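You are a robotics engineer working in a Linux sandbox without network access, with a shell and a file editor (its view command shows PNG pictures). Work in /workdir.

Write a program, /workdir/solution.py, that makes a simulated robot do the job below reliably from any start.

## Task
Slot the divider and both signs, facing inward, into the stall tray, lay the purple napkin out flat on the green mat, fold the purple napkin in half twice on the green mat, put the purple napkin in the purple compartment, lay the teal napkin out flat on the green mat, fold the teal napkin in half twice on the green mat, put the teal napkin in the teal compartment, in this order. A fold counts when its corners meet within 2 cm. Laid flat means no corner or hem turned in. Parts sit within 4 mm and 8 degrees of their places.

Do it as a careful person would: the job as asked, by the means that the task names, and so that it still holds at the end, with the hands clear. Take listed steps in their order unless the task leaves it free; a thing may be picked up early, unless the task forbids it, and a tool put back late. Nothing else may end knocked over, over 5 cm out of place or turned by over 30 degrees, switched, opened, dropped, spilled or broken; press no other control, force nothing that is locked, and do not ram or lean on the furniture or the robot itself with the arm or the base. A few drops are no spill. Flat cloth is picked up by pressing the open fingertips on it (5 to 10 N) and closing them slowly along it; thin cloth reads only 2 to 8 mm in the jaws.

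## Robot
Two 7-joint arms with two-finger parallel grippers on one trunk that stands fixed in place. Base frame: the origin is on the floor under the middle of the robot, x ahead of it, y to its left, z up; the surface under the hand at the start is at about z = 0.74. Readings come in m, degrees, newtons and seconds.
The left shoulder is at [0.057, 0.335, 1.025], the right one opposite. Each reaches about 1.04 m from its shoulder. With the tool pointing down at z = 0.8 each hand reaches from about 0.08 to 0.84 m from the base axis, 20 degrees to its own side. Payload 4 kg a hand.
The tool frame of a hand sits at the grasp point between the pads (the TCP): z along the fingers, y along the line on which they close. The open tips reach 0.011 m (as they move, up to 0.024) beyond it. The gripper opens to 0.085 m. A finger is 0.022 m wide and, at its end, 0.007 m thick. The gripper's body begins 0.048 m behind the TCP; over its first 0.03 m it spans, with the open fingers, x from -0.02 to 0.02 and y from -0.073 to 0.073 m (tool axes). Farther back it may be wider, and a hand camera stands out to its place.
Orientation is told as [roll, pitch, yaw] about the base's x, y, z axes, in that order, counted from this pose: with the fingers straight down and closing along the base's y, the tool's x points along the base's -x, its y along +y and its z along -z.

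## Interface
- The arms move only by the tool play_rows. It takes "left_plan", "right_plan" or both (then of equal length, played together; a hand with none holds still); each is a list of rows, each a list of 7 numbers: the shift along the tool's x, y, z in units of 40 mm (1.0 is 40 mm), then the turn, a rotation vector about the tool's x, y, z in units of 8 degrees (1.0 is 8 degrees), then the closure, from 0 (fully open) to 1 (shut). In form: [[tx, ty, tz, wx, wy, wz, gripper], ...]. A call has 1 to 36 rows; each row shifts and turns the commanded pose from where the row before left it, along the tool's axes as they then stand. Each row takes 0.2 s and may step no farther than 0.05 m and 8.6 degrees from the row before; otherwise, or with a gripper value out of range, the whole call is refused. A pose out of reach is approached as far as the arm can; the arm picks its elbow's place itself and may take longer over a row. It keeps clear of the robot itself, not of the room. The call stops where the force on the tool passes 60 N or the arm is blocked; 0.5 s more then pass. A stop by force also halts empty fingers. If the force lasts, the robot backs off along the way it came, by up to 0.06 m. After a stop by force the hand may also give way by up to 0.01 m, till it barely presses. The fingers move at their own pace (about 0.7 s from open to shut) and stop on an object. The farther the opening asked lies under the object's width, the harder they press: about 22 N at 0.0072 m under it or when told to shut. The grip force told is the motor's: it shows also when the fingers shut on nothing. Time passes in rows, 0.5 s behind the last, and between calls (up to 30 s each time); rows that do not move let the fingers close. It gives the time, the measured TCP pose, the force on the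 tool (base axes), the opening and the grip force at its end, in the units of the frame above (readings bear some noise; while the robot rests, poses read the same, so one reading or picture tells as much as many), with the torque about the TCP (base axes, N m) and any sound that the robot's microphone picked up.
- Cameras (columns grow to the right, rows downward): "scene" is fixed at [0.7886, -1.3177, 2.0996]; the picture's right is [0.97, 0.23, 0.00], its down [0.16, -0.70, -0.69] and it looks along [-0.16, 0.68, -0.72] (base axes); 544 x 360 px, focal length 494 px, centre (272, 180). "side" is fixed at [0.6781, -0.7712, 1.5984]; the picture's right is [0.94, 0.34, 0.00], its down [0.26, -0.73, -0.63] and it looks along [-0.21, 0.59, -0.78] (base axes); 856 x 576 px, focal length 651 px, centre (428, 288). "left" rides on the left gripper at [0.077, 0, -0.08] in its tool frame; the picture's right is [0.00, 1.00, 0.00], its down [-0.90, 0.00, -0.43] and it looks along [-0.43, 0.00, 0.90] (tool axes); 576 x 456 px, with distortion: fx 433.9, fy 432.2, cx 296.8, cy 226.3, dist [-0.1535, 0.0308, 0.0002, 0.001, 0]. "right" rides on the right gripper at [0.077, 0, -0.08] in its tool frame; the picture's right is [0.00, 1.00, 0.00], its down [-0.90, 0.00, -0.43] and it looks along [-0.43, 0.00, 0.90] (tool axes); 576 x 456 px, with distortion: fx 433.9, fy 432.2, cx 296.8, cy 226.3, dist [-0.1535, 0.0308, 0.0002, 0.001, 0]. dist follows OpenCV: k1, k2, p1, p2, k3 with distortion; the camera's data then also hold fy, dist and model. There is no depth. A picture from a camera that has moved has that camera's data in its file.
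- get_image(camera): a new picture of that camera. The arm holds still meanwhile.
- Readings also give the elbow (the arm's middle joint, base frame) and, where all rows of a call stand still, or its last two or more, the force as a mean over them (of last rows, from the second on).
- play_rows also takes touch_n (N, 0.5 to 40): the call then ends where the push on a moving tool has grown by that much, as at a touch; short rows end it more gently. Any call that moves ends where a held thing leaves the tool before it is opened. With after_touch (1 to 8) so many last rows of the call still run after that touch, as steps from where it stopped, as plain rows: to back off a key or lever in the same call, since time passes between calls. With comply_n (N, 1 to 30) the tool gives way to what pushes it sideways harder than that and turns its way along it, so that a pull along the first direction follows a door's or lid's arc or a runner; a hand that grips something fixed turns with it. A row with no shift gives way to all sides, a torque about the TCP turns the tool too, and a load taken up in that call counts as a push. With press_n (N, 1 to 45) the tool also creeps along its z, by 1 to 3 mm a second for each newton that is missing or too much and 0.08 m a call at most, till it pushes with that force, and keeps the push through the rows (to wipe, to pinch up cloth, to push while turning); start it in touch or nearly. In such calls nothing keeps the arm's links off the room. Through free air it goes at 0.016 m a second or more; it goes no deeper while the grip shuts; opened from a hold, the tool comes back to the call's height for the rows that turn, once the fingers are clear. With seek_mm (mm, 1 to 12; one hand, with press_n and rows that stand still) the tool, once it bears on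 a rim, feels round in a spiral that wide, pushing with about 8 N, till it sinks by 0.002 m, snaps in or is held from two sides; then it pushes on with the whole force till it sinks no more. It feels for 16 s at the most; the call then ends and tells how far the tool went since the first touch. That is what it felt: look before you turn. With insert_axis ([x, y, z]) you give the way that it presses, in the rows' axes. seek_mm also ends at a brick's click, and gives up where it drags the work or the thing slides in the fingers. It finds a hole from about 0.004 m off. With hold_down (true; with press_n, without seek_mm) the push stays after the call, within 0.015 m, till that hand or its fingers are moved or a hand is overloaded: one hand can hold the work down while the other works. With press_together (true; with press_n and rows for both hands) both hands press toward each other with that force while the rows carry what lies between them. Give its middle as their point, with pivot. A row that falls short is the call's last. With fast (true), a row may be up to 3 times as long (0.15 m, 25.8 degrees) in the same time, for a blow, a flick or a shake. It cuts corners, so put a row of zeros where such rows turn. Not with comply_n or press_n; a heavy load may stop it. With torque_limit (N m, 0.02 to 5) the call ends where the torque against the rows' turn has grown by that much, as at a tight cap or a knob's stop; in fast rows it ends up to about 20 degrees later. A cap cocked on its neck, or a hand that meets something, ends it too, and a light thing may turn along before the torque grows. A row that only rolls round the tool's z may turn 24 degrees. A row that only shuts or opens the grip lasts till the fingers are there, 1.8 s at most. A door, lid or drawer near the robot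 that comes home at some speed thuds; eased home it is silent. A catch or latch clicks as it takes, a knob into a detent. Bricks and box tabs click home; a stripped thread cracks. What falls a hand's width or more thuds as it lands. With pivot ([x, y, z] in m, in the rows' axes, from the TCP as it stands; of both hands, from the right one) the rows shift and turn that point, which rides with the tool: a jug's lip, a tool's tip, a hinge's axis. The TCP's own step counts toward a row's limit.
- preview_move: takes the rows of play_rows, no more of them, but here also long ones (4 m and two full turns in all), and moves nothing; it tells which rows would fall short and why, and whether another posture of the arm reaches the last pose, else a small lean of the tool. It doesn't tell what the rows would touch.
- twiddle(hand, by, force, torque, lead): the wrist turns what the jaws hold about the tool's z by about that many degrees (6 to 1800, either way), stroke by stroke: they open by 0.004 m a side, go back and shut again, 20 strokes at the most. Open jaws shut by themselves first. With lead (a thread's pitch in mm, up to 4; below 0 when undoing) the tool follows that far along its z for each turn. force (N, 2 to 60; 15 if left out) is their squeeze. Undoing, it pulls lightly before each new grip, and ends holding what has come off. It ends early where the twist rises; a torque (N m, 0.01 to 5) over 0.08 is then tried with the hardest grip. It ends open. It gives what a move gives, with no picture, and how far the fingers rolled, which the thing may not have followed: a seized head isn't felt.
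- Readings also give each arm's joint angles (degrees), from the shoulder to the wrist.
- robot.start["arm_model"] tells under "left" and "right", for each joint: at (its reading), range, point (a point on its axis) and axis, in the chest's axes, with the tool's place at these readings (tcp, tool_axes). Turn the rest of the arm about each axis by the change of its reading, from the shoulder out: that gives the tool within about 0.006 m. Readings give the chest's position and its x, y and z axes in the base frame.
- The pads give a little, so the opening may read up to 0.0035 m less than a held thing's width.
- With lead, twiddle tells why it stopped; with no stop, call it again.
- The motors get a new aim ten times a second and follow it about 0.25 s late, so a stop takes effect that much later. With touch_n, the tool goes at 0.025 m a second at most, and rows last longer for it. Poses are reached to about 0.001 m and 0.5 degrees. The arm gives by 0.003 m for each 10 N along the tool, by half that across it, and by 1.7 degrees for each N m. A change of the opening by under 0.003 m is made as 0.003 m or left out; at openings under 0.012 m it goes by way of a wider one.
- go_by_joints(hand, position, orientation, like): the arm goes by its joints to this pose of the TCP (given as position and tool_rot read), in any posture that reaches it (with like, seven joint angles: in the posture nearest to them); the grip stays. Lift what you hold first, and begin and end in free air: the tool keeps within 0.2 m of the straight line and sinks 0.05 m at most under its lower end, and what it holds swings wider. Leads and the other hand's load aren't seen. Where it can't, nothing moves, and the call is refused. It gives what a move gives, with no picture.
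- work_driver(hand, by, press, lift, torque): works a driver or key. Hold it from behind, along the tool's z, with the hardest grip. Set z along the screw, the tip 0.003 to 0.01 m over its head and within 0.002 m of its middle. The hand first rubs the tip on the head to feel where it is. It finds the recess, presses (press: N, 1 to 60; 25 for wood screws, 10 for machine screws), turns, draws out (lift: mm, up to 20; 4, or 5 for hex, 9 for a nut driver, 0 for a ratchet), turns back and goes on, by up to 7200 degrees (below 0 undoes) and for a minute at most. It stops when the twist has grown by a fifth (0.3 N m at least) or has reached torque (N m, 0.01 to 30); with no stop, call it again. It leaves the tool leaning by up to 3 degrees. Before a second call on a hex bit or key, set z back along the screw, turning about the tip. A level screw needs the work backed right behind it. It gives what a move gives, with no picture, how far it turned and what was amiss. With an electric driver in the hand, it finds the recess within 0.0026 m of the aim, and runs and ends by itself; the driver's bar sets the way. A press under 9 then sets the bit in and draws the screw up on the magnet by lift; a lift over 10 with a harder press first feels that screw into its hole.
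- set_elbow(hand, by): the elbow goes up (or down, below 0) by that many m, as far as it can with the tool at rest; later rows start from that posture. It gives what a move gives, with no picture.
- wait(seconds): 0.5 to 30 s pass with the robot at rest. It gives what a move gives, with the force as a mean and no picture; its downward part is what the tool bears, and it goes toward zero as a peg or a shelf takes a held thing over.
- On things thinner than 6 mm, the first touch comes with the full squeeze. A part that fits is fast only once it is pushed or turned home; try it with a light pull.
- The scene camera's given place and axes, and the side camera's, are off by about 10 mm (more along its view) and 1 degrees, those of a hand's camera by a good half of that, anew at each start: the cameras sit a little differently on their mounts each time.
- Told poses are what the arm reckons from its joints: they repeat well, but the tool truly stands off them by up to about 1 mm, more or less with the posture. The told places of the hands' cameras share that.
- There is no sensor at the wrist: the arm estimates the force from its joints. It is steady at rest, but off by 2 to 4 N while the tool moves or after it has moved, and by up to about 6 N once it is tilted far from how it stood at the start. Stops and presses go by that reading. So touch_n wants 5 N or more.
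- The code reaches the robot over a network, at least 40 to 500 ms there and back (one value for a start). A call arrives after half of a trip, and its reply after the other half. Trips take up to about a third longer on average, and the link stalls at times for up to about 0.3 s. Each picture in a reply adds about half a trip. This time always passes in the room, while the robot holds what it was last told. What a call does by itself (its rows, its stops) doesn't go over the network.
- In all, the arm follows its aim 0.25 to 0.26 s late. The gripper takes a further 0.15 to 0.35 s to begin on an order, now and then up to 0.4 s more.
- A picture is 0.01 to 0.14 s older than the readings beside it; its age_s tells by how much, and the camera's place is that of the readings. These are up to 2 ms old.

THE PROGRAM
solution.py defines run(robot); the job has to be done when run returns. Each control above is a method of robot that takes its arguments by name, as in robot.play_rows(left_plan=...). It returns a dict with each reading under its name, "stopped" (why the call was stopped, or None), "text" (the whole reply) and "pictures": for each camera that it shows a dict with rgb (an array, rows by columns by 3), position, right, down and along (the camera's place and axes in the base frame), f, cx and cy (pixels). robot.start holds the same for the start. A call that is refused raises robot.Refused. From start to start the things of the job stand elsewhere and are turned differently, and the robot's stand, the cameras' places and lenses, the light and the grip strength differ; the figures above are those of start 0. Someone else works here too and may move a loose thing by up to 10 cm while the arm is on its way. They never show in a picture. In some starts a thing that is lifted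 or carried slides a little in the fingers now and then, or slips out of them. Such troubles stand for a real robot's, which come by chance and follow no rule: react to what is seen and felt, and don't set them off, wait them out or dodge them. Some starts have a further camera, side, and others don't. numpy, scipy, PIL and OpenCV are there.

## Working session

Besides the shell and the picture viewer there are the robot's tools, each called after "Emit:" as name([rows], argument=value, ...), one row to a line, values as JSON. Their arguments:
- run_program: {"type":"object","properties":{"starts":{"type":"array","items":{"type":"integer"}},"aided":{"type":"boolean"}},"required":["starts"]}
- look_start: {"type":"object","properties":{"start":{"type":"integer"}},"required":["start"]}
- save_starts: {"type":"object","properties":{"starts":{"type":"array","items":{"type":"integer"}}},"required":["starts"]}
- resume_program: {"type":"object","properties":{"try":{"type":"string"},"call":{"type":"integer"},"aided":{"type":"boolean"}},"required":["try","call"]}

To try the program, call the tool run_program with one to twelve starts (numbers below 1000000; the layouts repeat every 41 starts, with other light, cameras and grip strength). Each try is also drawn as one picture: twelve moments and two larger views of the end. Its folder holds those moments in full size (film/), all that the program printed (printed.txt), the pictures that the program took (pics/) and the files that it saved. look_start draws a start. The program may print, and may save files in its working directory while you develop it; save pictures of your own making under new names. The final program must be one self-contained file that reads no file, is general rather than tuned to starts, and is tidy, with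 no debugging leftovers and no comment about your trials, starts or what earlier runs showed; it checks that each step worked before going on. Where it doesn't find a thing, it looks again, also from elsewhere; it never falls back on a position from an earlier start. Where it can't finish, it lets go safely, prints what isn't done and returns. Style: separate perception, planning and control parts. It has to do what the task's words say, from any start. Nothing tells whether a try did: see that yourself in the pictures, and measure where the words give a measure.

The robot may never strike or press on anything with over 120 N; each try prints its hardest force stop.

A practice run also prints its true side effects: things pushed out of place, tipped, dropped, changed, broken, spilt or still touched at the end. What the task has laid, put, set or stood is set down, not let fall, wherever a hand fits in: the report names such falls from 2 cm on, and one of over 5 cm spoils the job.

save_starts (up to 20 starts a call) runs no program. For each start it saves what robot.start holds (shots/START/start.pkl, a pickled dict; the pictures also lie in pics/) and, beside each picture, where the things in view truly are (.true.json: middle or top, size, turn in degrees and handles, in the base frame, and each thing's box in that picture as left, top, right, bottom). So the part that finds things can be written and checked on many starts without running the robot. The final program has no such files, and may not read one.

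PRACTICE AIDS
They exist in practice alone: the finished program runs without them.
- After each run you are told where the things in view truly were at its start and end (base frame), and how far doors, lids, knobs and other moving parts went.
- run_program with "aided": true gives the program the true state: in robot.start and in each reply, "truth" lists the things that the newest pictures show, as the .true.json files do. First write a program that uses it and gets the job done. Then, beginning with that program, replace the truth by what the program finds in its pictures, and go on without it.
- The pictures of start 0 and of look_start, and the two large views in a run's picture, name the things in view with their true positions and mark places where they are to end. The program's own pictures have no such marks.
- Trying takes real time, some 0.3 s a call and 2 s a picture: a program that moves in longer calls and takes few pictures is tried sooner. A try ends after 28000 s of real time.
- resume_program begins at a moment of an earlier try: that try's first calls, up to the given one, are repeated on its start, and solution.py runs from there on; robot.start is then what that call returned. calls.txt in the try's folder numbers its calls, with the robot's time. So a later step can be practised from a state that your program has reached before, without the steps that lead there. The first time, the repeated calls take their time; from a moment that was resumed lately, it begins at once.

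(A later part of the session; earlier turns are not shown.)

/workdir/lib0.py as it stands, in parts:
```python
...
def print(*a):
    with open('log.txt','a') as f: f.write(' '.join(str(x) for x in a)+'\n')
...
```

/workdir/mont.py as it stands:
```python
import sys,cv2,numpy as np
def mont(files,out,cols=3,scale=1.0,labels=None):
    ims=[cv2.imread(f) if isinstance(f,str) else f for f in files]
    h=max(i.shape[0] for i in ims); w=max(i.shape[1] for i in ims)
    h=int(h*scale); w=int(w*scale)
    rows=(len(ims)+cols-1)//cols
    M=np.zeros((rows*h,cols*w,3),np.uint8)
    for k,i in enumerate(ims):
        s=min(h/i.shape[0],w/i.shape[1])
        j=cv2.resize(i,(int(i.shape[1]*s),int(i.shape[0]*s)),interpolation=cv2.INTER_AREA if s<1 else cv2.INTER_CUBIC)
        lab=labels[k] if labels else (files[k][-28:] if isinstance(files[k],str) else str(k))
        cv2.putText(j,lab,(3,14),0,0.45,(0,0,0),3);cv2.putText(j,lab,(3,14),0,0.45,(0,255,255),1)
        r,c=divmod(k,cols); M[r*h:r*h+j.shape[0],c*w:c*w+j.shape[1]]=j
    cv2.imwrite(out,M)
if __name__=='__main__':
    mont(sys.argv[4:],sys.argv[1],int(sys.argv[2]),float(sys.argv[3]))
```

Emit:
run_program(starts=[91,92,93,94,95,96,97,98,99,100,101,102])

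```text
start 91: the program ran to its end; ended at 515 s after 283 calls; force stops 0; side effects: none; picture: runs/062_start91/film.png
truly, at the start (base frame, m): plywood divider middle [0.713, -0.058, 0.767], turned -89.0 degrees; stall sign middle [0.669, -0.01, 0.776], turned -89.0 degrees; stall sign middle [0.67, -0.106, 0.776], turned -89.0 degrees; purple napkin middle [0.42, 0.34, 0.74], its own corners [[0.28, 0.48, 0.74], [0.28, 0.2, 0.74], [0.56, 0.2, 0.74], [0.56, 0.48, 0.74]], 100% lying open; green mat top [0.45, 0.015, 0.74], turned -90.0 degrees; purple compartment top [0.38, -0.32, 0.745], turned -90.0 degrees; teal napkin middle [0.72, 0.34, 0.74], its own corners [[0.58, 0.48, 0.74], [0.58, 0.2, 0.74], [0.86, 0.2, 0.74], [0.86, 0.48, 0.74]], 100% lying open; teal compartment top [0.571, -0.32, 0.745], turned -90.0 degrees; stall tray middle [0.485, -0.32, 0.757], turned -90.0 degrees; sign block middle [0.691, -0.058, 0.75], turned -89.0 degrees
truly, at the end (base frame, m): plywood divider middle [0.476, -0.318, 0.767], turned -90.0 degrees; stall sign middle [0.679, -0.271, 0.79], turned -90.0 degrees; stall sign middle [0.678, -0.367, 0.79], turned -90.0 degrees; purple napkin middle [0.388, -0.323, 0.753], its own corners [[0.327, -0.271, 0.748], [0.334, -0.274, 0.745], [0.328, -0.269, 0.753], [0.334, -0.269, 0.749]], 19% lying open; green mat top [0.45, 0.015, 0.74], turned -90.0 degrees; purple compartment top [0.38, -0.318, 0.745], turned -90.0 degrees; teal napkin middle [0.578, -0.33, 0.751], its own corners [[0.509, -0.282, 0.747], [0.513, -0.276, 0.745], [0.51, -0.272, 0.746], [0.516, -0.271, 0.746]], 21% lying open; teal compartment top [0.571, -0.318, 0.745], turned -90.0 degrees; stall tray middle [0.485, -0.318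, 0.757], turned -90.0 degrees

start 92: the program ran to its end; ended at 532 s after 287 calls; force stops 0; side effects: none; picture: runs/062_start92/film.png
truly, at the start (base frame, m): plywood divider middle [0.712, -0.178, 0.767], turned -104.0 degrees; stall sign middle [0.68, -0.121, 0.776], turned -104.0 degrees; stall sign middle [0.658, -0.214, 0.776], turned -104.0 degrees; purple napkin middle [0.42, 0.24, 0.74], its own corners [[0.28, 0.38, 0.74], [0.28, 0.1, 0.74], [0.56, 0.1, 0.74], [0.56, 0.38, 0.74]], 100% lying open; green mat top [0.45, -0.085, 0.74], turned -90.0 degrees; purple compartment top [0.381, -0.42, 0.745], turned -90.0 degrees; teal napkin middle [0.72, 0.24, 0.74], its own corners [[0.58, 0.38, 0.74], [0.58, 0.1, 0.74], [0.86, 0.1, 0.74], [0.86, 0.38, 0.74]], 100% lying open; teal compartment top [0.572, -0.42, 0.745], turned -90.0 degrees; sign block middle [0.69, -0.173, 0.75], turned -104.0 degrees; stall tray middle [0.485, -0.42, 0.757], turned -90.0 degrees
truly, at the end (base frame, m): plywood divider middle [0.476, -0.419, 0.767], turned -90.0 degrees; stall sign middle [0.679, -0.37, 0.79], turned -90.0 degrees; stall sign middle [0.678, -0.467, 0.79], turned -90.0 degrees; purple napkin middle [0.391, -0.43, 0.751], its own corners [[0.323, -0.378, 0.747], [0.325, -0.378, 0.745], [0.328, -0.368, 0.745], [0.336, -0.369, 0.749]], 20% lying open; green mat top [0.45, -0.085, 0.74], turned -90.0 degrees; purple compartment top [0.38, -0.418, 0.745], turned -90.0 degrees; teal napkin middle [0.579, -0.434, 0.75], its own corners [[0.511, -0.38, 0.747], [0.513, -0.377, 0.745], [0.507, -0.376, 0.746], [0.521, -0.373, 0.746]], 22% lying open; teal compartment top [0.571, -0.418, 0.745], turned -90.0 degrees; stall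 tray middle [0.485, -0.418, 0.757], turned -90.0 degrees
Stopped: the right hand does not get to where it is sent. Not done: put the teal napkin in its compartment.

start 93: the program ran to its end; ended at 539 s after 283 calls; force stops 0; side effects: none; picture: runs/062_start93/film.png
truly, at the start (base frame, m): plywood divider middle [0.658, -0.113, 0.767], turned -85.0 degrees; stall sign middle [0.61, -0.069, 0.776], turned -85.0 degrees; stall sign middle [0.619, -0.165, 0.776], turned -85.0 degrees; purple napkin middle [0.385, 0.296, 0.74], its own corners [[0.247, 0.438, 0.74], [0.243, 0.158, 0.74], [0.523, 0.154, 0.74], [0.527, 0.434, 0.74]], 100% lying open; green mat top [0.4, -0.035, 0.74], turned -90.0 degrees; purple compartment top [0.33, -0.37, 0.745], turned -90.0 degrees; teal napkin middle [0.67, 0.29, 0.74], its own corners [[0.53, 0.43, 0.74], [0.53, 0.15, 0.74], [0.81, 0.15, 0.74], [0.81, 0.43, 0.74]], 100% lying open; teal compartment top [0.521, -0.37, 0.745], turned -90.0 degrees; stall tray middle [0.435, -0.37, 0.757], turned -90.0 degrees; sign block middle [0.636, -0.115, 0.75], turned -85.0 degrees
truly, at the end (base frame, m): plywood divider middle [0.425, -0.369, 0.767], turned -90.0 degrees; stall sign middle [0.628, -0.321, 0.79], turned -90.0 degrees; stall sign middle [0.628, -0.417, 0.79], turned -90.0 degrees; purple napkin middle [0.335, -0.381, 0.751], its own corners [[0.264, -0.34, 0.75], [0.278, -0.332, 0.745], [0.266, -0.334, 0.752], [0.273, -0.33, 0.747]], 20% lying open; green mat top [0.4, -0.035, 0.74], turned -90.0 degrees; purple compartment top [0.33, -0.369, 0.745], turned -90.0 degrees; teal napkin middle [0.529, -0.381, 0.753], its own corners [[0.459, -0.338, 0.747], [0.47, -0.337,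 0.745], [0.464, -0.329, 0.746], [0.468, -0.328, 0.746]], 18% lying open; teal compartment top [0.521, -0.369, 0.745], turned -90.0 degrees; stall tray middle [0.434, -0.369, 0.757], turned -90.0 degrees

start 94: the program ran to its end; ended at 542 s after 298 calls; force stops 0; side effects: none; picture: runs/062_start94/film.png
truly, at the start (base frame, m): plywood divider middle [0.657, -0.117, 0.767], turned -96.0 degrees; stall sign middle [0.618, -0.065, 0.776], turned -96.0 degrees; stall sign middle [0.608, -0.16, 0.776], turned -96.0 degrees; purple napkin middle [0.37, 0.29, 0.74], its own corners [[0.23, 0.43, 0.74], [0.23, 0.15, 0.74], [0.51, 0.15, 0.74], [0.51, 0.43, 0.74]], 100% lying open; green mat top [0.4, -0.035, 0.74], turned -90.0 degrees; purple compartment top [0.331, -0.37, 0.745], turned -90.0 degrees; teal napkin middle [0.67, 0.29, 0.74], its own corners [[0.53, 0.43, 0.74], [0.53, 0.15, 0.74], [0.81, 0.15, 0.74], [0.81, 0.43, 0.74]], 100% lying open; teal compartment top [0.522, -0.37, 0.745], turned -90.0 degrees; sign block middle [0.635, -0.114, 0.75], turned -96.0 degrees; stall tray middle [0.435, -0.37, 0.757], turned -90.0 degrees
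truly, at the end (base frame, m): plywood divider middle [0.426, -0.368, 0.767], turned -90.0 degrees; stall sign middle [0.629, -0.319, 0.79], turned -90.0 degrees; stall sign middle [0.629, -0.416, 0.79], turned -90.0 degrees; purple napkin middle [0.342, -0.371, 0.753], its own corners [[0.286, -0.315, 0.746], [0.3, -0.319, 0.745], [0.295, -0.309, 0.745], [0.293, -0.313, 0.748]], 17% lying open; green mat top [0.4, -0.035, 0.74], turned -90.0 degrees; purple compartment top [0.33, -0.367, 0.745], turned -90.0 degrees; teal napkin middle [0.526, -0.376, 0.75], its own corners [[0.462, -0.327, 0.747], [0.465, -0.328, 0.745], [0.46, -0.322, 0.747], [0.461, -0.327, 0.747]], 20% lying open; teal compartment top [0.521, -0.367, 0.745], turned -90.0 degrees; stall tray middle [0.435, -0.367, 0.757], turned -90.0 degrees

start 95: the program ran to its end; ended at 500 s after 280 calls; force stops 0; side effects: none; picture: runs/062_start95/film.png
truly, at the start (base frame, m): plywood divider middle [0.667, -0.008, 0.767], turned -96.0 degrees; stall sign middle [0.628, 0.044, 0.776], turned -96.0 degrees; stall sign middle [0.619, -0.051, 0.776], turned -96.0 degrees; purple napkin middle [0.37, 0.39, 0.74], its own corners [[0.23, 0.53, 0.74], [0.23, 0.25, 0.74], [0.51, 0.25, 0.74], [0.51, 0.53, 0.74]], 100% lying open; green mat top [0.4, 0.065, 0.74], turned -90.0 degrees; purple compartment top [0.33, -0.27, 0.745], turned -90.0 degrees; teal napkin middle [0.67, 0.39, 0.74], its own corners [[0.53, 0.53, 0.74], [0.53, 0.25, 0.74], [0.81, 0.25, 0.74], [0.81, 0.53, 0.74]], 100% lying open; teal compartment top [0.521, -0.27, 0.745], turned -90.0 degrees; stall tray middle [0.435, -0.27, 0.757], turned -90.0 degrees; sign block middle [0.645, -0.006, 0.75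], turned -96.0 degrees
truly, at the end (base frame, m): plywood divider middle [0.426, -0.271, 0.767], turned -90.0 degrees; stall sign middle [0.629, -0.222, 0.79], turned -90.0 degrees; stall sign middle [0.629, -0.318, 0.79], turned -90.0 degrees; purple napkin middle [0.339, -0.284, 0.75], its own corners [[0.269, -0.229, 0.747], [0.277, -0.227, 0.745], [0.271, -0.22, 0.746], [0.27, -0.23, 0.746]], 23% lying open; green mat top [0.4, 0.065, 0.74], turned -90.0 degrees; purple compartment top [0.33, -0.27, 0.745], turned -90.0 degrees; teal napkin middle [0.531, -0.287, 0.75], its own corners [[0.458, -0.234, 0.746], [0.462, -0.236, 0.745], [0.465, -0.225, 0.746], [0.462, -0.232, 0.746]], 22% lying open; teal compartment top [0.521, -0.27, 0.745], turned -90.0 degrees; stall tray middle [0.435, -0.27, 0.757], turned -90.0 degrees

start 96: the program ran to its end; ended at 726 s after 322 calls; force stops 0; side effects: none; picture: runs/062_start96/film.png
truly, at the start (base frame, m): plywood divider middle [0.663, 0.003, 0.767], turned -86.0 degrees; stall sign middle [0.616, 0.047, 0.776], turned -86.0 degrees; stall sign middle [0.623, -0.048, 0.776], turned -86.0 degrees; purple napkin middle [0.37, 0.39, 0.74], its own corners [[0.23, 0.53, 0.74], [0.23, 0.25, 0.74], [0.51, 0.25, 0.74], [0.51, 0.53, 0.74]], 100% lying open; green mat top [0.4, 0.065, 0.74], turned -90.0 degrees; purple compartment top [0.331, -0.27, 0.745], turned -90.0 degrees; teal napkin middle [0.67, 0.39, 0.74], its own corners [[0.53, 0.53, 0.74], [0.53, 0.25, 0.74], [0.81, 0.25, 0.74], [0.81, 0.53, 0.74]], 100% lying open; teal compartment top [0.522, -0.27, 0.745], turned -90.0 degrees; stall tray middle [0.435, -0.27, 0.757], turned -90.0 degrees; sign block middle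 [0.641, 0.001, 0.75], turned -86.0 degrees
truly, at the end (base frame, m): plywood divider middle [0.425, -0.266, 0.767], turned -90.0 degrees; stall sign middle [0.628, -0.218, 0.79], turned -90.0 degrees; stall sign middle [0.628, -0.314, 0.79], turned -91.0 degrees; purple napkin middle [0.342, -0.281, 0.751], its own corners [[0.271, -0.23, 0.755], [0.284, -0.222, 0.745], [0.276, -0.221, 0.752], [0.277, -0.231, 0.747]], 21% lying open; green mat top [0.4, 0.065, 0.74], turned -90.0 degrees; purple compartment top [0.329, -0.265, 0.745], turned -90.0 degrees; teal napkin middle [0.53, -0.281, 0.751], its own corners [[0.463, -0.225, 0.747], [0.465, -0.223, 0.745], [0.463, -0.219, 0.746], [0.474, -0.221, 0.746]], 21% lying open; teal compartment top [0.52, -0.265, 0.745], turned -90.0 degrees; stall tray middle [0.434, -0.265, 0.757], turned -90.0 degrees
Trying again: the divider has slipped out of the fingers.

start 97: the program ran to its end; ended at 609 s after 283 calls; force stops 0; side effects: none; picture: runs/062_start97/film.png
truly, at the start (base frame, m): plywood divider middle [0.663, -0.051, 0.767], turned -104.0 degrees; stall sign middle [0.631, 0.006, 0.776], turned -104.0 degrees; stall sign middle [0.608, -0.087, 0.776], turned -104.0 degrees; purple napkin middle [0.37, 0.34, 0.74], its own corners [[0.23, 0.48, 0.74], [0.23, 0.2, 0.74], [0.51, 0.2, 0.74], [0.51, 0.48, 0.74]], 100% lying open; green mat top [0.4, 0.015, 0.74], turned -90.0 degrees; purple compartment top [0.33, -0.32, 0.745], turned -90.0 degrees; teal napkin middle [0.67, 0.34, 0.74], its own corners [[0.53, 0.48, 0.74], [0.53, 0.2, 0.74], [0.81, 0.2, 0.74], [0.81, 0.48, 0.74]], 100% lying open; teal compartment top [0.521, -0.32, 0.745], turned -90.0 degrees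; stall tray middle [0.435, -0.32, 0.757], turned -90.0 degrees; sign block middle [0.641, -0.045, 0.75], turned -104.0 degrees
truly, at the end (base frame, m): plywood divider middle [0.425, -0.32, 0.767], turned -90.0 degrees; stall sign middle [0.628, -0.271, 0.79], turned -90.0 degrees; stall sign middle [0.629, -0.366, 0.79], turned -90.0 degrees; purple napkin middle [0.34, -0.334, 0.75], its own corners [[0.27, -0.282, 0.747], [0.279, -0.275, 0.745], [0.268, -0.281, 0.746], [0.277, -0.275, 0.746]], 22% lying open; green mat top [0.4, 0.015, 0.74], turned -90.0 degrees; purple compartment top [0.33, -0.319, 0.745], turned -90.0 degrees; teal napkin middle [0.53, -0.331, 0.75], its own corners [[0.46, -0.277, 0.746], [0.466, -0.277, 0.745], [0.461, -0.273, 0.746], [0.478, -0.275, 0.746]], 20% lying open; teal compartment top [0.521, -0.319, 0.745], turned -90.0 degrees; stall tray middle [0.434, -0.319, 0.757], turned -90.0 degrees

start 98: the program ran to its end; ended at 564 s after 300 calls; force stops 0; side effects: none; picture: runs/062_start98/film.png
truly, at the start (base frame, m): plywood divider middle [0.712, -0.095, 0.767], turned -90.0 degrees; stall sign middle [0.668, -0.047, 0.776], turned -90.0 degrees; stall sign middle [0.668, -0.143, 0.776], turned -90.0 degrees; purple napkin middle [0.42, 0.29, 0.74], its own corners [[0.28, 0.43, 0.74], [0.28, 0.15, 0.74], [0.56, 0.15, 0.74], [0.56, 0.43, 0.74]], 100% lying open; green mat top [0.45, -0.035, 0.74], turned -90.0 degrees; purple compartment top [0.381, -0.37, 0.745], turned -90.0 degrees; teal napkin middle [0.72, 0.29, 0.74], its own corners [[0.58, 0.43, 0.74], [0.58, 0.15, 0.74], [0.86, 0.15, 0.74], [0.86, 0.43, 0.74]], 100% lying open; teal compartment top [0.572, -0.37, 0.745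], turned -90.0 degrees; sign block middle [0.69, -0.095, 0.75], turned -90.0 degrees; stall tray middle [0.485, -0.37, 0.757], turned -90.0 degrees
truly, at the end (base frame, m): plywood divider middle [0.476, -0.369, 0.767], turned -90.0 degrees; stall sign middle [0.679, -0.322, 0.79], turned -90.0 degrees; stall sign middle [0.679, -0.418, 0.79], turned -90.0 degrees; purple napkin middle [0.39, -0.382, 0.75], its own corners [[0.332, -0.323, 0.751], [0.335, -0.322, 0.745], [0.33, -0.314, 0.752], [0.329, -0.327, 0.746]], 21% lying open; green mat top [0.45, -0.035, 0.74], turned -90.0 degrees; purple compartment top [0.38, -0.369, 0.745], turned -90.0 degrees; teal napkin middle [0.581, -0.38, 0.751], its own corners [[0.515, -0.327, 0.747], [0.526, -0.332, 0.747], [0.516, -0.324, 0.752], [0.517, -0.325, 0.753]], 20% lying open; teal compartment top [0.571, -0.369, 0.745], turned -90.0 degrees; stall tray middle [0.485, -0.369, 0.757], turned -90.0 degrees

start 99: the program ran to its end; ended at 769 s after 348 calls; force stops 0; side effects: none; picture: runs/062_start99/film.png
truly, at the start (base frame, m): plywood divider middle [0.662, -0.124, 0.767], turned -103.0 degrees; stall sign middle [0.63, -0.068, 0.776], turned -103.0 degrees; stall sign middle [0.609, -0.161, 0.776], turned -103.0 degrees; purple napkin middle [0.37, 0.29, 0.74], its own corners [[0.23, 0.43, 0.74], [0.23, 0.15, 0.74], [0.51, 0.15, 0.74], [0.51, 0.43, 0.74]], 100% lying open; green mat top [0.4, -0.035, 0.74], turned -90.0 degrees; purple compartment top [0.33, -0.37, 0.745], turned -90.0 degrees; teal napkin middle [0.67, 0.29, 0.74], its own corners [[0.53, 0.43, 0.74], [0.53, 0.15, 0.74], [0.81, 0.15, 0.74], [0.81, 0.43, 0.74]], 100% lying open; teal compartment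 top [0.521, -0.37, 0.745], turned -90.0 degrees; sign block middle [0.641, -0.119, 0.75], turned -103.0 degrees; stall tray middle [0.435, -0.37, 0.757], turned -90.0 degrees
truly, at the end (base frame, m): plywood divider middle [0.424, -0.364, 0.767], turned -90.0 degrees; stall sign middle [0.626, -0.316, 0.79], turned -90.0 degrees; stall sign middle [0.626, -0.412, 0.79], turned -90.0 degrees; purple napkin middle [0.338, -0.372, 0.751], its own corners [[0.277, -0.314, 0.754], [0.278, -0.32, 0.745], [0.277, -0.309, 0.752], [0.283, -0.312, 0.753]], 21% lying open; green mat top [0.4, -0.035, 0.74], turned -90.0 degrees; purple compartment top [0.328, -0.364, 0.745], turned -90.0 degrees; teal napkin middle [0.526, -0.375, 0.751], its own corners [[0.467, -0.316, 0.747], [0.462, -0.319, 0.745], [0.466, -0.307, 0.745], [0.471, -0.312, 0.746]], 20% lying open; teal compartment top [0.519, -0.364, 0.745], turned -90.0 degrees; stall tray middle [0.433, -0.364, 0.757], turned -90.0 degrees
Trying again: the second sign has slipped out of the fingers.

start 100: the program ran to its end; ended at 712 s after 305 calls; force stops 0; side effects: none; picture: runs/062_start100/film.png
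truly, at the start (base frame, m): plywood divider middle [0.712, 0.155, 0.767], turned -90.0 degrees; stall sign middle [0.668, 0.203, 0.776], turned -90.0 degrees; stall sign middle [0.668, 0.107, 0.776], turned -90.0 degrees; purple napkin middle [0.42, 0.54, 0.74], its own corners [[0.28, 0.68, 0.74], [0.28, 0.4, 0.74], [0.56, 0.4, 0.74], [0.56, 0.68, 0.74]], 100% lying open; green mat top [0.45, 0.215, 0.74], turned -90.0 degrees; purple compartment top [0.381, -0.12, 0.745], turned -90.0 degrees; teal napkin middle [0.72, 0.54, 0.74], its own corners [[0.58, 0.68, 0.74], [0.58, 0.4, 0.74], [0.86, 0.4, 0.74], [0.86, 0.68, 0.74]], 100% lying open; teal compartment top [0.572, -0.12, 0.745], turned -90.0 degrees; stall tray middle [0.485, -0.12, 0.757], turned -90.0 degrees
truly, at the end (base frame, m): plywood divider middle [0.475, -0.117, 0.767], turned -90.0 degrees; stall sign middle [0.678, -0.071, 0.79], turned -90.0 degrees; stall sign middle [0.678, -0.167, 0.79], turned -90.0 degrees; purple napkin middle [0.388, -0.131, 0.751], its own corners [[0.324, -0.078, 0.753], [0.331, -0.076, 0.745], [0.321, -0.076, 0.753], [0.329, -0.073, 0.748]], 20% lying open; green mat top [0.45, 0.215, 0.74], turned -90.0 degrees; purple compartment top [0.38, -0.118, 0.745], turned -90.0 degrees; teal napkin middle [0.58, -0.128, 0.75], its own corners [[0.51, -0.076, 0.747], [0.522, -0.071, 0.746], [0.514, -0.067, 0.747], [0.527, -0.064, 0.748]], 21% lying open; teal compartment top [0.571, -0.118, 0.745], turned -90.0 degrees

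start 101: the program ran to its end; ended at 580 s after 292 calls; force stops 0; side effects: none; picture: runs/062_start101/film.png
truly, at the start (base frame, m): plywood divider middle [0.713, -0.063, 0.767], turned -90.0 degrees; stall sign middle [0.669, -0.014, 0.776], turned -90.0 degrees; stall sign middle [0.668, -0.11, 0.776], turned -90.0 degrees; purple napkin middle [0.42, 0.34, 0.74], its own corners [[0.28, 0.48, 0.74], [0.28, 0.2, 0.74], [0.56, 0.2, 0.74], [0.56, 0.48, 0.74]], 100% lying open; green mat top [0.45, 0.015, 0.74], turned -90.0 degrees; purple compartment top [0.38, -0.32, 0.745], turned -90.0 degrees; teal napkin middle [0.72, 0.34, 0.74], its own corners [[0.58, 0.48, 0.74], [0.58, 0.2, 0.74], [0.86, 0.2, 0.74], [0.86, 0.48, 0.74]], 100% lying open; teal compartment top [0.571, -0.32, 0.745], turned -90.0 degrees; stall tray middle [0.485, -0.32, 0.757], turned -90.0 degrees; sign block middle [0.691, -0.063, 0.75], turned -90.0 degrees
truly, at the end (base frame, m): plywood divider middle [0.476, -0.318, 0.767], turned -90.0 degrees; stall sign middle [0.678, -0.271, 0.79], turned -90.0 degrees; stall sign middle [0.678, -0.367, 0.79], turned -90.0 degrees; purple napkin middle [0.387, -0.331, 0.75], its own corners [[0.311, -0.284, 0.746], [0.316, -0.285, 0.745], [0.317, -0.276, 0.746], [0.321, -0.276, 0.746]], 22% lying open; green mat top [0.45, 0.015, 0.74], turned -90.0 degrees; purple compartment top [0.38, -0.318, 0.745], turned -90.0 degrees; teal napkin middle [0.58, -0.351, 0.751], its own corners [[0.51, -0.307, 0.747], [0.52, -0.308, 0.745], [0.521, -0.298, 0.746], [0.519, -0.298, 0.746]], 18% lying open; teal compartment top [0.571, -0.318, 0.745], turned -90.0 degrees; stall tray middle [0.484, -0.318, 0.757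], turned -90.0 degrees

start 102: the program ran to its end; ended at 665 s after 287 calls; force stops 0; side effects: none; picture: runs/062_start102/film.png
truly, at the start (base frame, m): plywood divider middle [0.708, -0.056, 0.767], turned -84.0 degrees; stall sign middle [0.659, -0.013, 0.776], turned -84.0 degrees; stall sign middle [0.67, -0.109, 0.776], turned -84.0 degrees; purple napkin middle [0.42, 0.34, 0.74], its own corners [[0.28, 0.48, 0.74], [0.28, 0.2, 0.74], [0.56, 0.2, 0.74], [0.56, 0.48, 0.74]], 100% lying open; green mat top [0.45, 0.015, 0.74], turned -90.0 degrees; purple compartment top [0.38, -0.32, 0.745], turned -90.0 degrees; teal napkin middle [0.72, 0.34, 0.74], its own corners [[0.58, 0.48, 0.74], [0.58, 0.2, 0.74], [0.86, 0.2, 0.74], [0.86, 0.48, 0.74]], 100% lying open; teal compartment top [0.571, -0.32, 0.745], turned -90.0 degrees; stall tray middle [0.485, -0.32, 0.757], turned -90.0 degrees
truly, at the end (base frame, m): plywood divider middle [0.476, -0.319, 0.767], turned -90.0 degrees; stall sign middle [0.679, -0.272, 0.79], turned -90.0 degrees; stall sign middle [0.679, -0.368, 0.79], turned -90.0 degrees; purple napkin middle [0.391, -0.326, 0.751], its own corners [[0.331, -0.266, 0.746], [0.33, -0.268, 0.745], [0.332, -0.259, 0.746], [0.335, -0.262, 0.746]], 20% lying open; green mat top [0.45, 0.015, 0.74], turned -90.0 degrees; purple compartment top [0.381, -0.319, 0.745], turned -90.0 degrees; teal napkin middle [0.581, -0.328, 0.752], its own corners [[0.511, -0.279, 0.75], [0.521, -0.281, 0.745], [0.517, -0.274, 0.75], [0.521, -0.277, 0.75]], 18% lying open; teal compartment top [0.572, -0.319, 0.745], turned -90.0 degrees; stall tray middle [0.485, -0.319, 0.757], turned -90.0 degrees
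```

```bash
cd /workdir && cat > gaps.py <<'E'
import sys,re,numpy as np
for l in sys.stdin:
    if not l.strip(): continue
    n=l.split()[0]; v=np.array([float(x) for x in re.findall(r'-?[\d.]+',l)[1:]]).reshape(-1,4,3)
    print(n,[int(round(1000*np.linalg.norm(k[:,None]-k,axis=2).max())) for k in v])
E
python gaps.py <<'E'
91 [[0.327, -0.271, 0.748], [0.334, -0.274, 0.745], [0.328, -0.269, 0.753], [0.334, -0.269, 0.749]] [[0.509, -0.282, 0.747], [0.513, -0.276, 0.745], [0.51, -0.272, 0.746], [0.516, -0.271, 0.746]]
92 [[0.323, -0.378, 0.747], [0.325, -0.378, 0.745], [0.328, -0.368, 0.745], [0.336, -0.369, 0.749]] [[0.511, -0.38, 0.747], [0.513, -0.377, 0.745], [0.507, -0.376, 0.746], [0.521, -0.373, 0.746]]
93 [[0.264, -0.34, 0.75], [0.278, -0.332, 0.745], [0.266, -0.334, 0.752], [0.273, -0.33, 0.747]] [[0.459, -0.338, 0.747], [0.47, -0.337, 0.745], [0.464, -0.329, 0.746], [0.468, -0.328, 0.746]]
94 [[0.286, -0.315, 0.746], [0.3, -0.319, 0.745], [0.295, -0.309, 0.745], [0.293, -0.313, 0.748]] [[0.462, -0.327, 0.747], [0.465, -0.328, 0.745], [0.46, -0.322, 0.747], [0.461, -0.327, 0.747]]
95 [[0.269, -0.229, 0.747], [0.277, -0.227, 0.745], [0.271, -0.22, 0.746], [0.27, -0.23, 0.746]] [[0.458, -0.234, 0.746], [0.462, -0.236, 0.745], [0.465, -0.225, 0.746], [0.462, -0.232, 0.746]]
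96 [[0.271, -0.23, 0.755], [0.284, -0.222, 0.745], [0.276, -0.221, 0.752], [0.277, -0.231, 0.747]] [[0.463, -0.225, 0.747], [0.465, -0.223, 0.745], [0.463, -0.219, 0.746], [0.474, -0.221, 0.746]]
97 [[0.27, -0.282, 0.747], [0.279, -0.275, 0.745], [0.268, -0.281, 0.746], [0.277, -0.275, 0.746]] [[0.46, -0.277, 0.746], [0.466, -0.277, 0.745], [0.461, -0.273, 0.746], [0.478, -0.275, 0.746]]
98 [[0.332, -0.323, 0.751], [0.335, -0.322, 0.745], [0.33, -0.314, 0.752], [0.329, -0.327, 0.746]] [[0.515, -0.327, 0.747], [0.526, -0.332, 0.747], [0.516, -0.324, 0.752], [0.517, -0.325, 0.753]]
99 [[0.277, -0.314, 0.754], [0.278, -0.32, 0.745], [0.277, -0.309, 0.752], [0.283, -0.312, 0.753]] [[0.467, -0.316, 0.747], [0.462, -0.319, 0.745], [0.466, -0.307, 0.745], [0.471, -0.312, 0.746]]
100 [[0.324, -0.078, 0.753], [0.331, -0.076, 0.745], [0.321, -0.076, 0.753], [0.329, -0.073, 0.748]] [[0.51, -0.076, 0.747], [0.522, -0.071, 0.746], [0.514, -0.067, 0.747], [0.527, -0.064, 0.748]]
101 [[0.311, -0.284, 0.746], [0.316, -0.285, 0.745], [0.317, -0.276, 0.746], [0.321, -0.276, 0.746]] [[0.51, -0.307, 0.747], [0.52, -0.308, 0.745], [0.521, -0.298, 0.746], [0.519, -0.298, 0.746]]
102 [[0.331, -0.266, 0.746], [0.33, -0.268, 0.745], [0.332, -0.259, 0.746], [0.335, -0.262, 0.746]] [[0.511, -0.279, 0.75], [0.521, -0.281, 0.745], [0.517, -0.274, 0.75], [0.521, -0.277, 0.75]]
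E
tail -22 runs/062_start92/calls.txt | cut -c1-260; ls runs/062_start92/pics | tail -12; ls runs/062_start100/pics | tail -12
```

```text
91 [11, 13]
92 [16, 14]
93 [17, 13]
94 [15, 8]
95 [10, 11]
96 [18, 12]
97 [13, 18]
98 [14, 14]
99 [13, 13]
100 [13, 21]
101 [13, 14]
102 [9, 11]
266 485.3 s play_rows
267 487.7 s play_rows
268 493.4 s play_rows
269 495.1 s play_rows
270 497.9 s play_rows
271 499.5 s play_rows
272 499.7 s get_image
273 503.5 s play_rows
274 503.7 s get_image
275 508.1 s play_rows
276 508.3 s get_image
277 510.5 s play_rows
278 510.6 s get_image
279 512.2 s play_rows
280 513.9 s play_rows
281 517.7 s play_rows
282 518.8 s play_rows
283 522.1 s play_rows
284 524.9 s play_rows
285 527.2 s play_rows
286 528.7 s play_rows
287 531.7 s play_rows
294_right.json
294_right.png
296_right.json
296_right.png
312_right.json
312_right.png
314_right.json
314_right.png
317_right.json
317_right.png
319_right.json
319_right.png
322_right.json
322_right.png
331_right.json
331_right.png
333_right.json
333_right.png
335_right.json
335_right.png
337_right.json
337_right.png
348_right.json
348_right.png
```

View /workdir/runs/062_start92/film.png

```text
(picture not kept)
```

```bash
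cd /workdir && for s in 91 92 93 98; do echo == $s; tail -26 runs/062_start$s/calls.txt | awk '{printf "%s:%.1f%s ", $1, $2-p, ($4=="get_image"?"I":""); p=$2} END{print ""}'; done; ls runs/062_start92; ls runs/062_start92/film; ls runs/062_start92/pics | tail -6; cat runs/062_start92/pics/$(ls runs/062_start92/pics | grep json | tail -1)
```

```text
== 91
258:465.8 259:1.0 260:2.2 261:3.0 262:5.6 263:1.5 264:2.0 265:1.6 266:0.0I 267:3.6 268:0.1I 269:3.5 270:0.1I 271:1.9 272:0.1I 273:1.5 274:1.6 275:3.8 276:0.9 277:3.2 278:2.8 279:2.2 280:2.2 281:2.0 282:0.0I 283:2.8 
== 92
262:476.0 263:1.7 264:4.3 265:1.0 266:2.3 267:2.4 268:5.7 269:1.7 270:2.8 271:1.6 272:0.2I 273:3.8 274:0.2I 275:4.4 276:0.2I 277:2.2 278:0.1I 279:1.6 280:1.7 281:3.8 282:1.1 283:3.3 284:2.8 285:2.3 286:1.5 287:3.0 
== 93
258:491.1I 259:3.7 260:0.1I 261:3.7 262:0.1I 263:2.0 264:0.2I 265:1.5 266:1.7 267:3.8 268:0.9 269:1.8 270:1.6 271:3.1 272:0.8 273:1.9 274:1.6 275:2.9 276:1.0 277:3.4 278:2.9 279:2.2 280:2.3 281:2.1 282:0.2I 283:2.5 
== 98
275:510.6I 276:3.6 277:0.1I 278:3.6 279:0.2I 280:2.0 281:0.1I 282:1.5 283:1.6 284:3.9 285:1.0 286:3.6 287:2.9 288:2.2 289:2.2 290:2.0 291:0.2I 292:2.7 293:1.4 294:1.7 295:9.2 296:0.9 297:1.7 298:2.4 299:0.1I 300:2.8 
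calls.txt
film
film.png
pics
printed.txt
solution.py
00_0s.png
01_24s.png
02_51s.png
03_76s.png
04_104s.png
05_129s.png
06_170s.png
07_210s.png
08_254s.png
09_358s.png
10_427s.png
11_532s.png
314_right.json
314_right.png
317_right.json
317_right.png
319_right.json
319_right.png
{"position": [0.6012, -0.1655, 0.8818], "right": [0.0144, -0.9999, 0.0014], "down": [-0.9018, -0.0123, 0.4319], "along": [-0.4318, -0.0076, -0.9019], "f": 433.9, "cx": 296.8, "cy": 226.3, "fy": 432.2, "dist": [-0.1535, 0.0308, 0.0002, 0.001, 0], "model": "radial", "age_s": 0.042}
```

```bash
cd /workdir && fs=""; for s in 91 92 93 94 95 96 97 98 99 100 101 102; do f=$(ls runs/062_start$s/pics/*_right.png | tail -1); fs="$fs $f"; done; python mont.py m.png 4 0.6 $fs; grep -h "SHORT" runs/05*/log.txt runs/04*/log.txt | head -20
```

```text
[ 76]    SHORT 33 ['travel', 'look', 'locate', 'locate_block'] None
[ 73]    SHORT 33 ['travel', 'look', 'locate', 'locate_block'] None
[ 80]    SHORT 34 ['travel', 'look', 'locate', 'locate_block'] None
[ 65]    SHORT 32 ['travel', 'look', 'locate', 'locate_block'] None
[428]    SHORT 216 ['travel', '_carry', '_hover', 'w'] None
[439]    SHORT 222 ['go', 'regroup', 'fit', 'w'] None
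[ 75]    SHORT 35 ['travel', 'look', '_leads', 'locate'] None
[ 78]    SHORT 36 ['travel', 'look', '_leads', 'locate'] None
[ 79]    SHORT 37 ['travel', 'look', '_leads', 'locate'] None
[ 81]    SHORT 33 ['travel', 'look', 'locate', 'locate_block'] None
[211]    SHORT 87 ['_lay_down', 'put_away', 'w', 'run'] None
```

View /workdir/m.png

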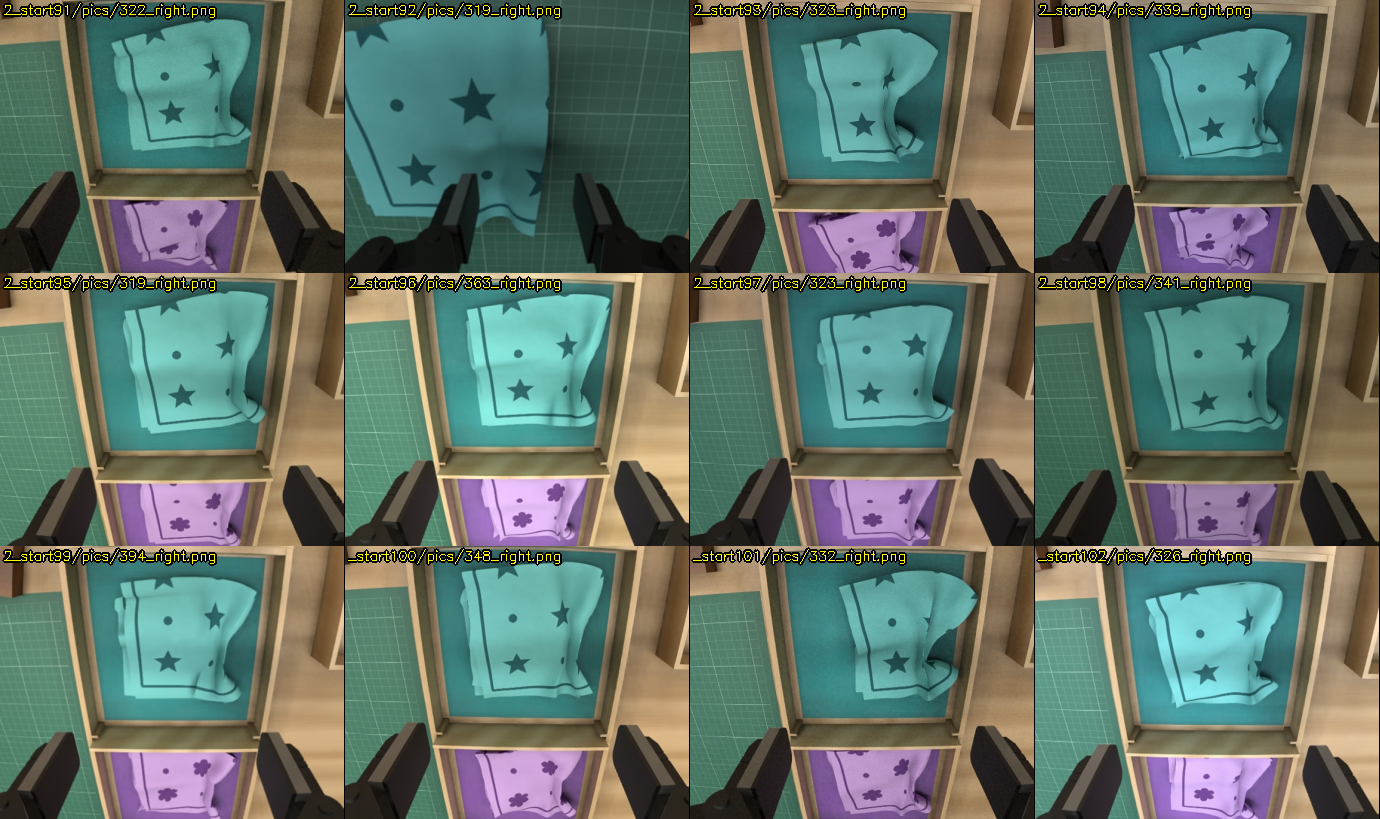

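```bash
cd /workdir && f=$(grep -l "SHORT 87" runs/0*/log.txt); echo $f; grep -B8 -A5 "SHORT 87" $f | cut -c1-260; d=$(dirname $f); sed -n 80,92p $d/calls.txt; grep -h "stop " runs/05[17]*/log.txt | cut -c1-140 | sed 's/^.*stop [0-9]* //' | sed 's/row [0-9]*/row/' | sort | uniq -c
```

```text
runs/042_start4/log.txt
[144]    nudge 30 z2.0
[159]    pinch [0.0019]
[177]   LOOK mat 074 (-7,-2,2) (3,-3,0) (-2,0,1) (6,4,1) top 25 open 0.25 GAP 14 seen 17
[177] FOLD_TWICE purple fy=-10 fr=-10 fp=-5 fl=36 sy=8 sr=-10 sp=7 sl=15 sd=46 jg=13 jd=8
[181]    fit_tray 076_ri [-1.  -0.5 -0.1] 
[185]   LOOK mat 078 (-7,-2,2) (3,-3,0) (-2,0,1) (6,4,1) top 25 open 0.25 GAP 14 seen 18
[195]    pinch [0.0019]
[211]    REACH 87 ['_lay_down', 'put_away'] .9, -74.6] right_elbow: [0.2259, -0.6971, 1.148] right hand out of reach, approached as far as the arm can: row 1 (row 1: joint 4 at its end (1 is at the shoulder); short by 0.004 m and 1.0 degrees) r
[211]    SHORT 87 ['_lay_down', 'put_away', 'w', 'run'] None
[211] PUT_AWAY purple fy=-10 fr=-10 fp=-5 fl=36 sy=8 sr=-10 sp=7 sl=15 sd=46 jg=13 jd=8
[211] PRINT Stopped: the right hand does not get to where it is sent. Not done: put the purple napkin in its compartment; 
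[214] END real 607
80 187.6 s get_image
81 189.3 s play_rows
82 191.1 s play_rows
83 195.0 s play_rows
84 197.7 s play_rows
85 200.3 s play_rows
86 209.2 s play_rows
87 210.7 s play_rows
88 213.6 s play_rows
      3 stopped in row (left hand): the held thing left the tool; the comman
      1 stopped in row (right hand): the held thing left the tool; the comm
      7 stopped in row (right hand): the held thing left the tool; the comma
```

```bash
cd /workdir && grep -l "napkin has slipped" runs/*/log.txt runs/*/printed.txt 2>/dev/null | head; cat > e062.txt <<'E'
91 [[0.327, -0.271, 0.748], [0.334, -0.274, 0.745], [0.328, -0.269, 0.753], [0.334, -0.269, 0.749]] [[0.509, -0.282, 0.747], [0.513, -0.276, 0.745], [0.51, -0.272, 0.746], [0.516, -0.271, 0.746]]
92 [[0.323, -0.378, 0.747], [0.325, -0.378, 0.745], [0.328, -0.368, 0.745], [0.336, -0.369, 0.749]] [[0.511, -0.38, 0.747], [0.513, -0.377, 0.745], [0.507, -0.376, 0.746], [0.521, -0.373, 0.746]]
93 [[0.264, -0.34, 0.75], [0.278, -0.332, 0.745], [0.266, -0.334, 0.752], [0.273, -0.33, 0.747]] [[0.459, -0.338, 0.747], [0.47, -0.337, 0.745], [0.464, -0.329, 0.746], [0.468, -0.328, 0.746]]
94 [[0.286, -0.315, 0.746], [0.3, -0.319, 0.745], [0.295, -0.309, 0.745], [0.293, -0.313, 0.748]] [[0.462, -0.327, 0.747], [0.465, -0.328, 0.745], [0.46, -0.322, 0.747], [0.461, -0.327, 0.747]]
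95 [[0.269, -0.229, 0.747], [0.277, -0.227, 0.745], [0.271, -0.22, 0.746], [0.27, -0.23, 0.746]] [[0.458, -0.234, 0.746], [0.462, -0.236, 0.745], [0.465, -0.225, 0.746], [0.462, -0.232, 0.746]]
96 [[0.271, -0.23, 0.755], [0.284, -0.222, 0.745], [0.276, -0.221, 0.752], [0.277, -0.231, 0.747]] [[0.463, -0.225, 0.747], [0.465, -0.223, 0.745], [0.463, -0.219, 0.746], [0.474, -0.221, 0.746]]
97 [[0.27, -0.282, 0.747], [0.279, -0.275, 0.745], [0.268, -0.281, 0.746], [0.277, -0.275, 0.746]] [[0.46, -0.277, 0.746], [0.466, -0.277, 0.745], [0.461, -0.273, 0.746], [0.478, -0.275, 0.746]]
98 [[0.332, -0.323, 0.751], [0.335, -0.322, 0.745], [0.33, -0.314, 0.752], [0.329, -0.327, 0.746]] [[0.515, -0.327, 0.747], [0.526, -0.332, 0.747], [0.516, -0.324, 0.752], [0.517, -0.325, 0.753]]
99 [[0.277, -0.314, 0.754], [0.278, -0.32, 0.745], [0.277, -0.309, 0.752], [0.283, -0.312, 0.753]] [[0.467, -0.316, 0.747], [0.462, -0.319, 0.745], [0.466, -0.307, 0.745], [0.471, -0.312, 0.746]]
100 [[0.324, -0.078, 0.753], [0.331, -0.076, 0.745], [0.321, -0.076, 0.753], [0.329, -0.073, 0.748]] [[0.51, -0.076, 0.747], [0.522, -0.071, 0.746], [0.514, -0.067, 0.747], [0.527, -0.064, 0.748]]
101 [[0.311, -0.284, 0.746], [0.316, -0.285, 0.745], [0.317, -0.276, 0.746], [0.321, -0.276, 0.746]] [[0.51, -0.307, 0.747], [0.52, -0.308, 0.745], [0.521, -0.298, 0.746], [0.519, -0.298, 0.746]]
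102 [[0.331, -0.266, 0.746], [0.33, -0.268, 0.745], [0.332, -0.259, 0.746], [0.335, -0.262, 0.746]] [[0.511, -0.279, 0.75], [0.521, -0.281, 0.745], [0.517, -0.274, 0.75], [0.521, -0.277, 0.75]]
E
python - <<'E'
import re,numpy as np
np.set_printoptions(precision=1,suppress=True,linewidth=200)
R=[]
for l in open('/workdir/e062.txt'):
    n=l.split()[0]; v=np.array([float(x) for x in re.findall(r'-?[\d.]+',l)[1:]]).reshape(-1,4,3)*1000
    for c,k in zip('pt',v):
        d=(k-k[0])[1:,:2].ravel(); jog=k[:,2].max()>749.5; R.append((jog,d)); print(n+c,'J' if jog else ' ',d)
for j in(0,1):
    A=np.array([d for g,d in R if g==j]); print(j,len(A),A.mean(0),A.std(0))
E
for s in 91 92 93 94 95 96 97 98 99 100 101 102; do echo -n "$s: "; awk '{d=$2-p; p=$2; if($4=="play_rows" && NR>150) printf "%s", (d>8?"L":"."); else if(NR>150) printf "I"} END{print ""}' runs/062_start$s/calls.txt | tail -c 135; done
```

```text
runs/043_start18/log.txt
runs/023_start18/printed.txt
91p J [ 7. -3.  1.  2.  7.  2.]
91t   [ 4.  6.  1. 10.  7. 11.]
92p   [ 2.  0.  5. 10. 13.  9.]
92t   [ 2.  3. -4.  4. 10.  7.]
93p J [14.  8.  2.  6.  9. 10.]
93t   [11.  1.  5.  9.  9. 10.]
94p   [14. -4.  9.  6.  7.  2.]
94t   [ 3. -1. -2.  5. -1.  0.]
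95p   [ 8.  2.  2.  9.  1. -1.]
95t   [ 4. -2.  7.  9.  4.  2.]
96p J [13.  8.  5.  9.  6. -1.]
96t   [ 2.  2.  0.  6. 11.  4.]
97p   [ 9.  7. -2.  1.  7.  7.]
97t   [ 6.  0.  1.  4. 18.  2.]
98p J [ 3.  1. -2.  9. -3. -4.]
98t J [11. -5.  1.  3.  2.  2.]
99p J [ 1. -6.  0.  5.  6.  2.]
99t   [-5. -3. -1.  9.  4.  4.]
100p J [ 7.  2. -3.  2.  5.  5.]
100t   [12.  5.  4.  9. 17. 12.]
101p   [ 5. -1.  6.  8. 10.  8.]
101t   [10. -1. 11.  9.  9.  9.]
102p   [-1. -2.  1.  7.  4.  4.]
102t J [10. -2.  6.  5. 10.  2.]
0 16 [5.4 0.8 2.7 7.2 8.1 5.6] [4.9 3.1 4.1 2.5 5.  3.9]
1 8 [8.2 0.4 1.2 5.1 5.2 2.2] [4.3 5.1 2.9 2.6 3.9 3.8]
91: I...........I.I..............I.I.I.I.............I.......II..I.I.I.....I.I.....I.I.I.II...........I.I......L.......I.I.I.I.........I.
92: ...I.I.I.II...........I.I..............I.I.I.I.............II..I.I.I.....I.I......I.I.I.II...........I.I..............I.I.I.I.........
93: ..........I.I..............I.I.I.I.........I.......II..I.I.....I.I.....I.I.I.II...........I.I......L.......I.I.I.I.................I.
94: .....I.I..............I.I.I.I.............I.......II..I.I.I.....I.I.....I.I.I.II...........I.I......L.......I.I.I.I.........I.......I.
95: ..I.I.I.II...........I.I..............I.I.I.I.........II..I.I.I.....I.I.....I.I.I.II...........I.I..............I.I.I.I.........I.
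96: .I.II...........I.I......L.......I........I.I.I.I.........II..I.I.I.....I.I..L..I.I.I.II...........I.I......L.......I.I.I.I.........I.
97: ..I.I.I.II...........I.I......L.......I.I.I.I.........II..I.I.....I.I.....I.I.I.II................I.I..............I.I.I.I.........I.
98: ........I.I..............I.I.I.I.........I...L...II..I.I.I......I.I.....I.I.I.II...........I.I......L.......I.I.I.I.........I...L...I.
99: I.I.II...........I.I......L.......I.I.I.I.........I.......II..I.I.I.....I.I.....I.I.I.II...........I.I......L.......I.I.I.I.........I.
100: .........I.I......L.......I.I.I.I.........I...L...II..I.I.I.....I.I..L..I.I.I.II...........I.I......L.......I.......I.I.I.I.........I.
101: II...........I.I......L.......I.I.I.I.........II..I.I.I.....I.I.....I.I.I.II...........I.I..............I.I.I.I.........I.I.........I.
102: ..........I.I......L.......I.I.I.I.............II..I.I.....I.I.....I.I.I.II...........I.I......L.......I........I.I.I.I.............I.
```

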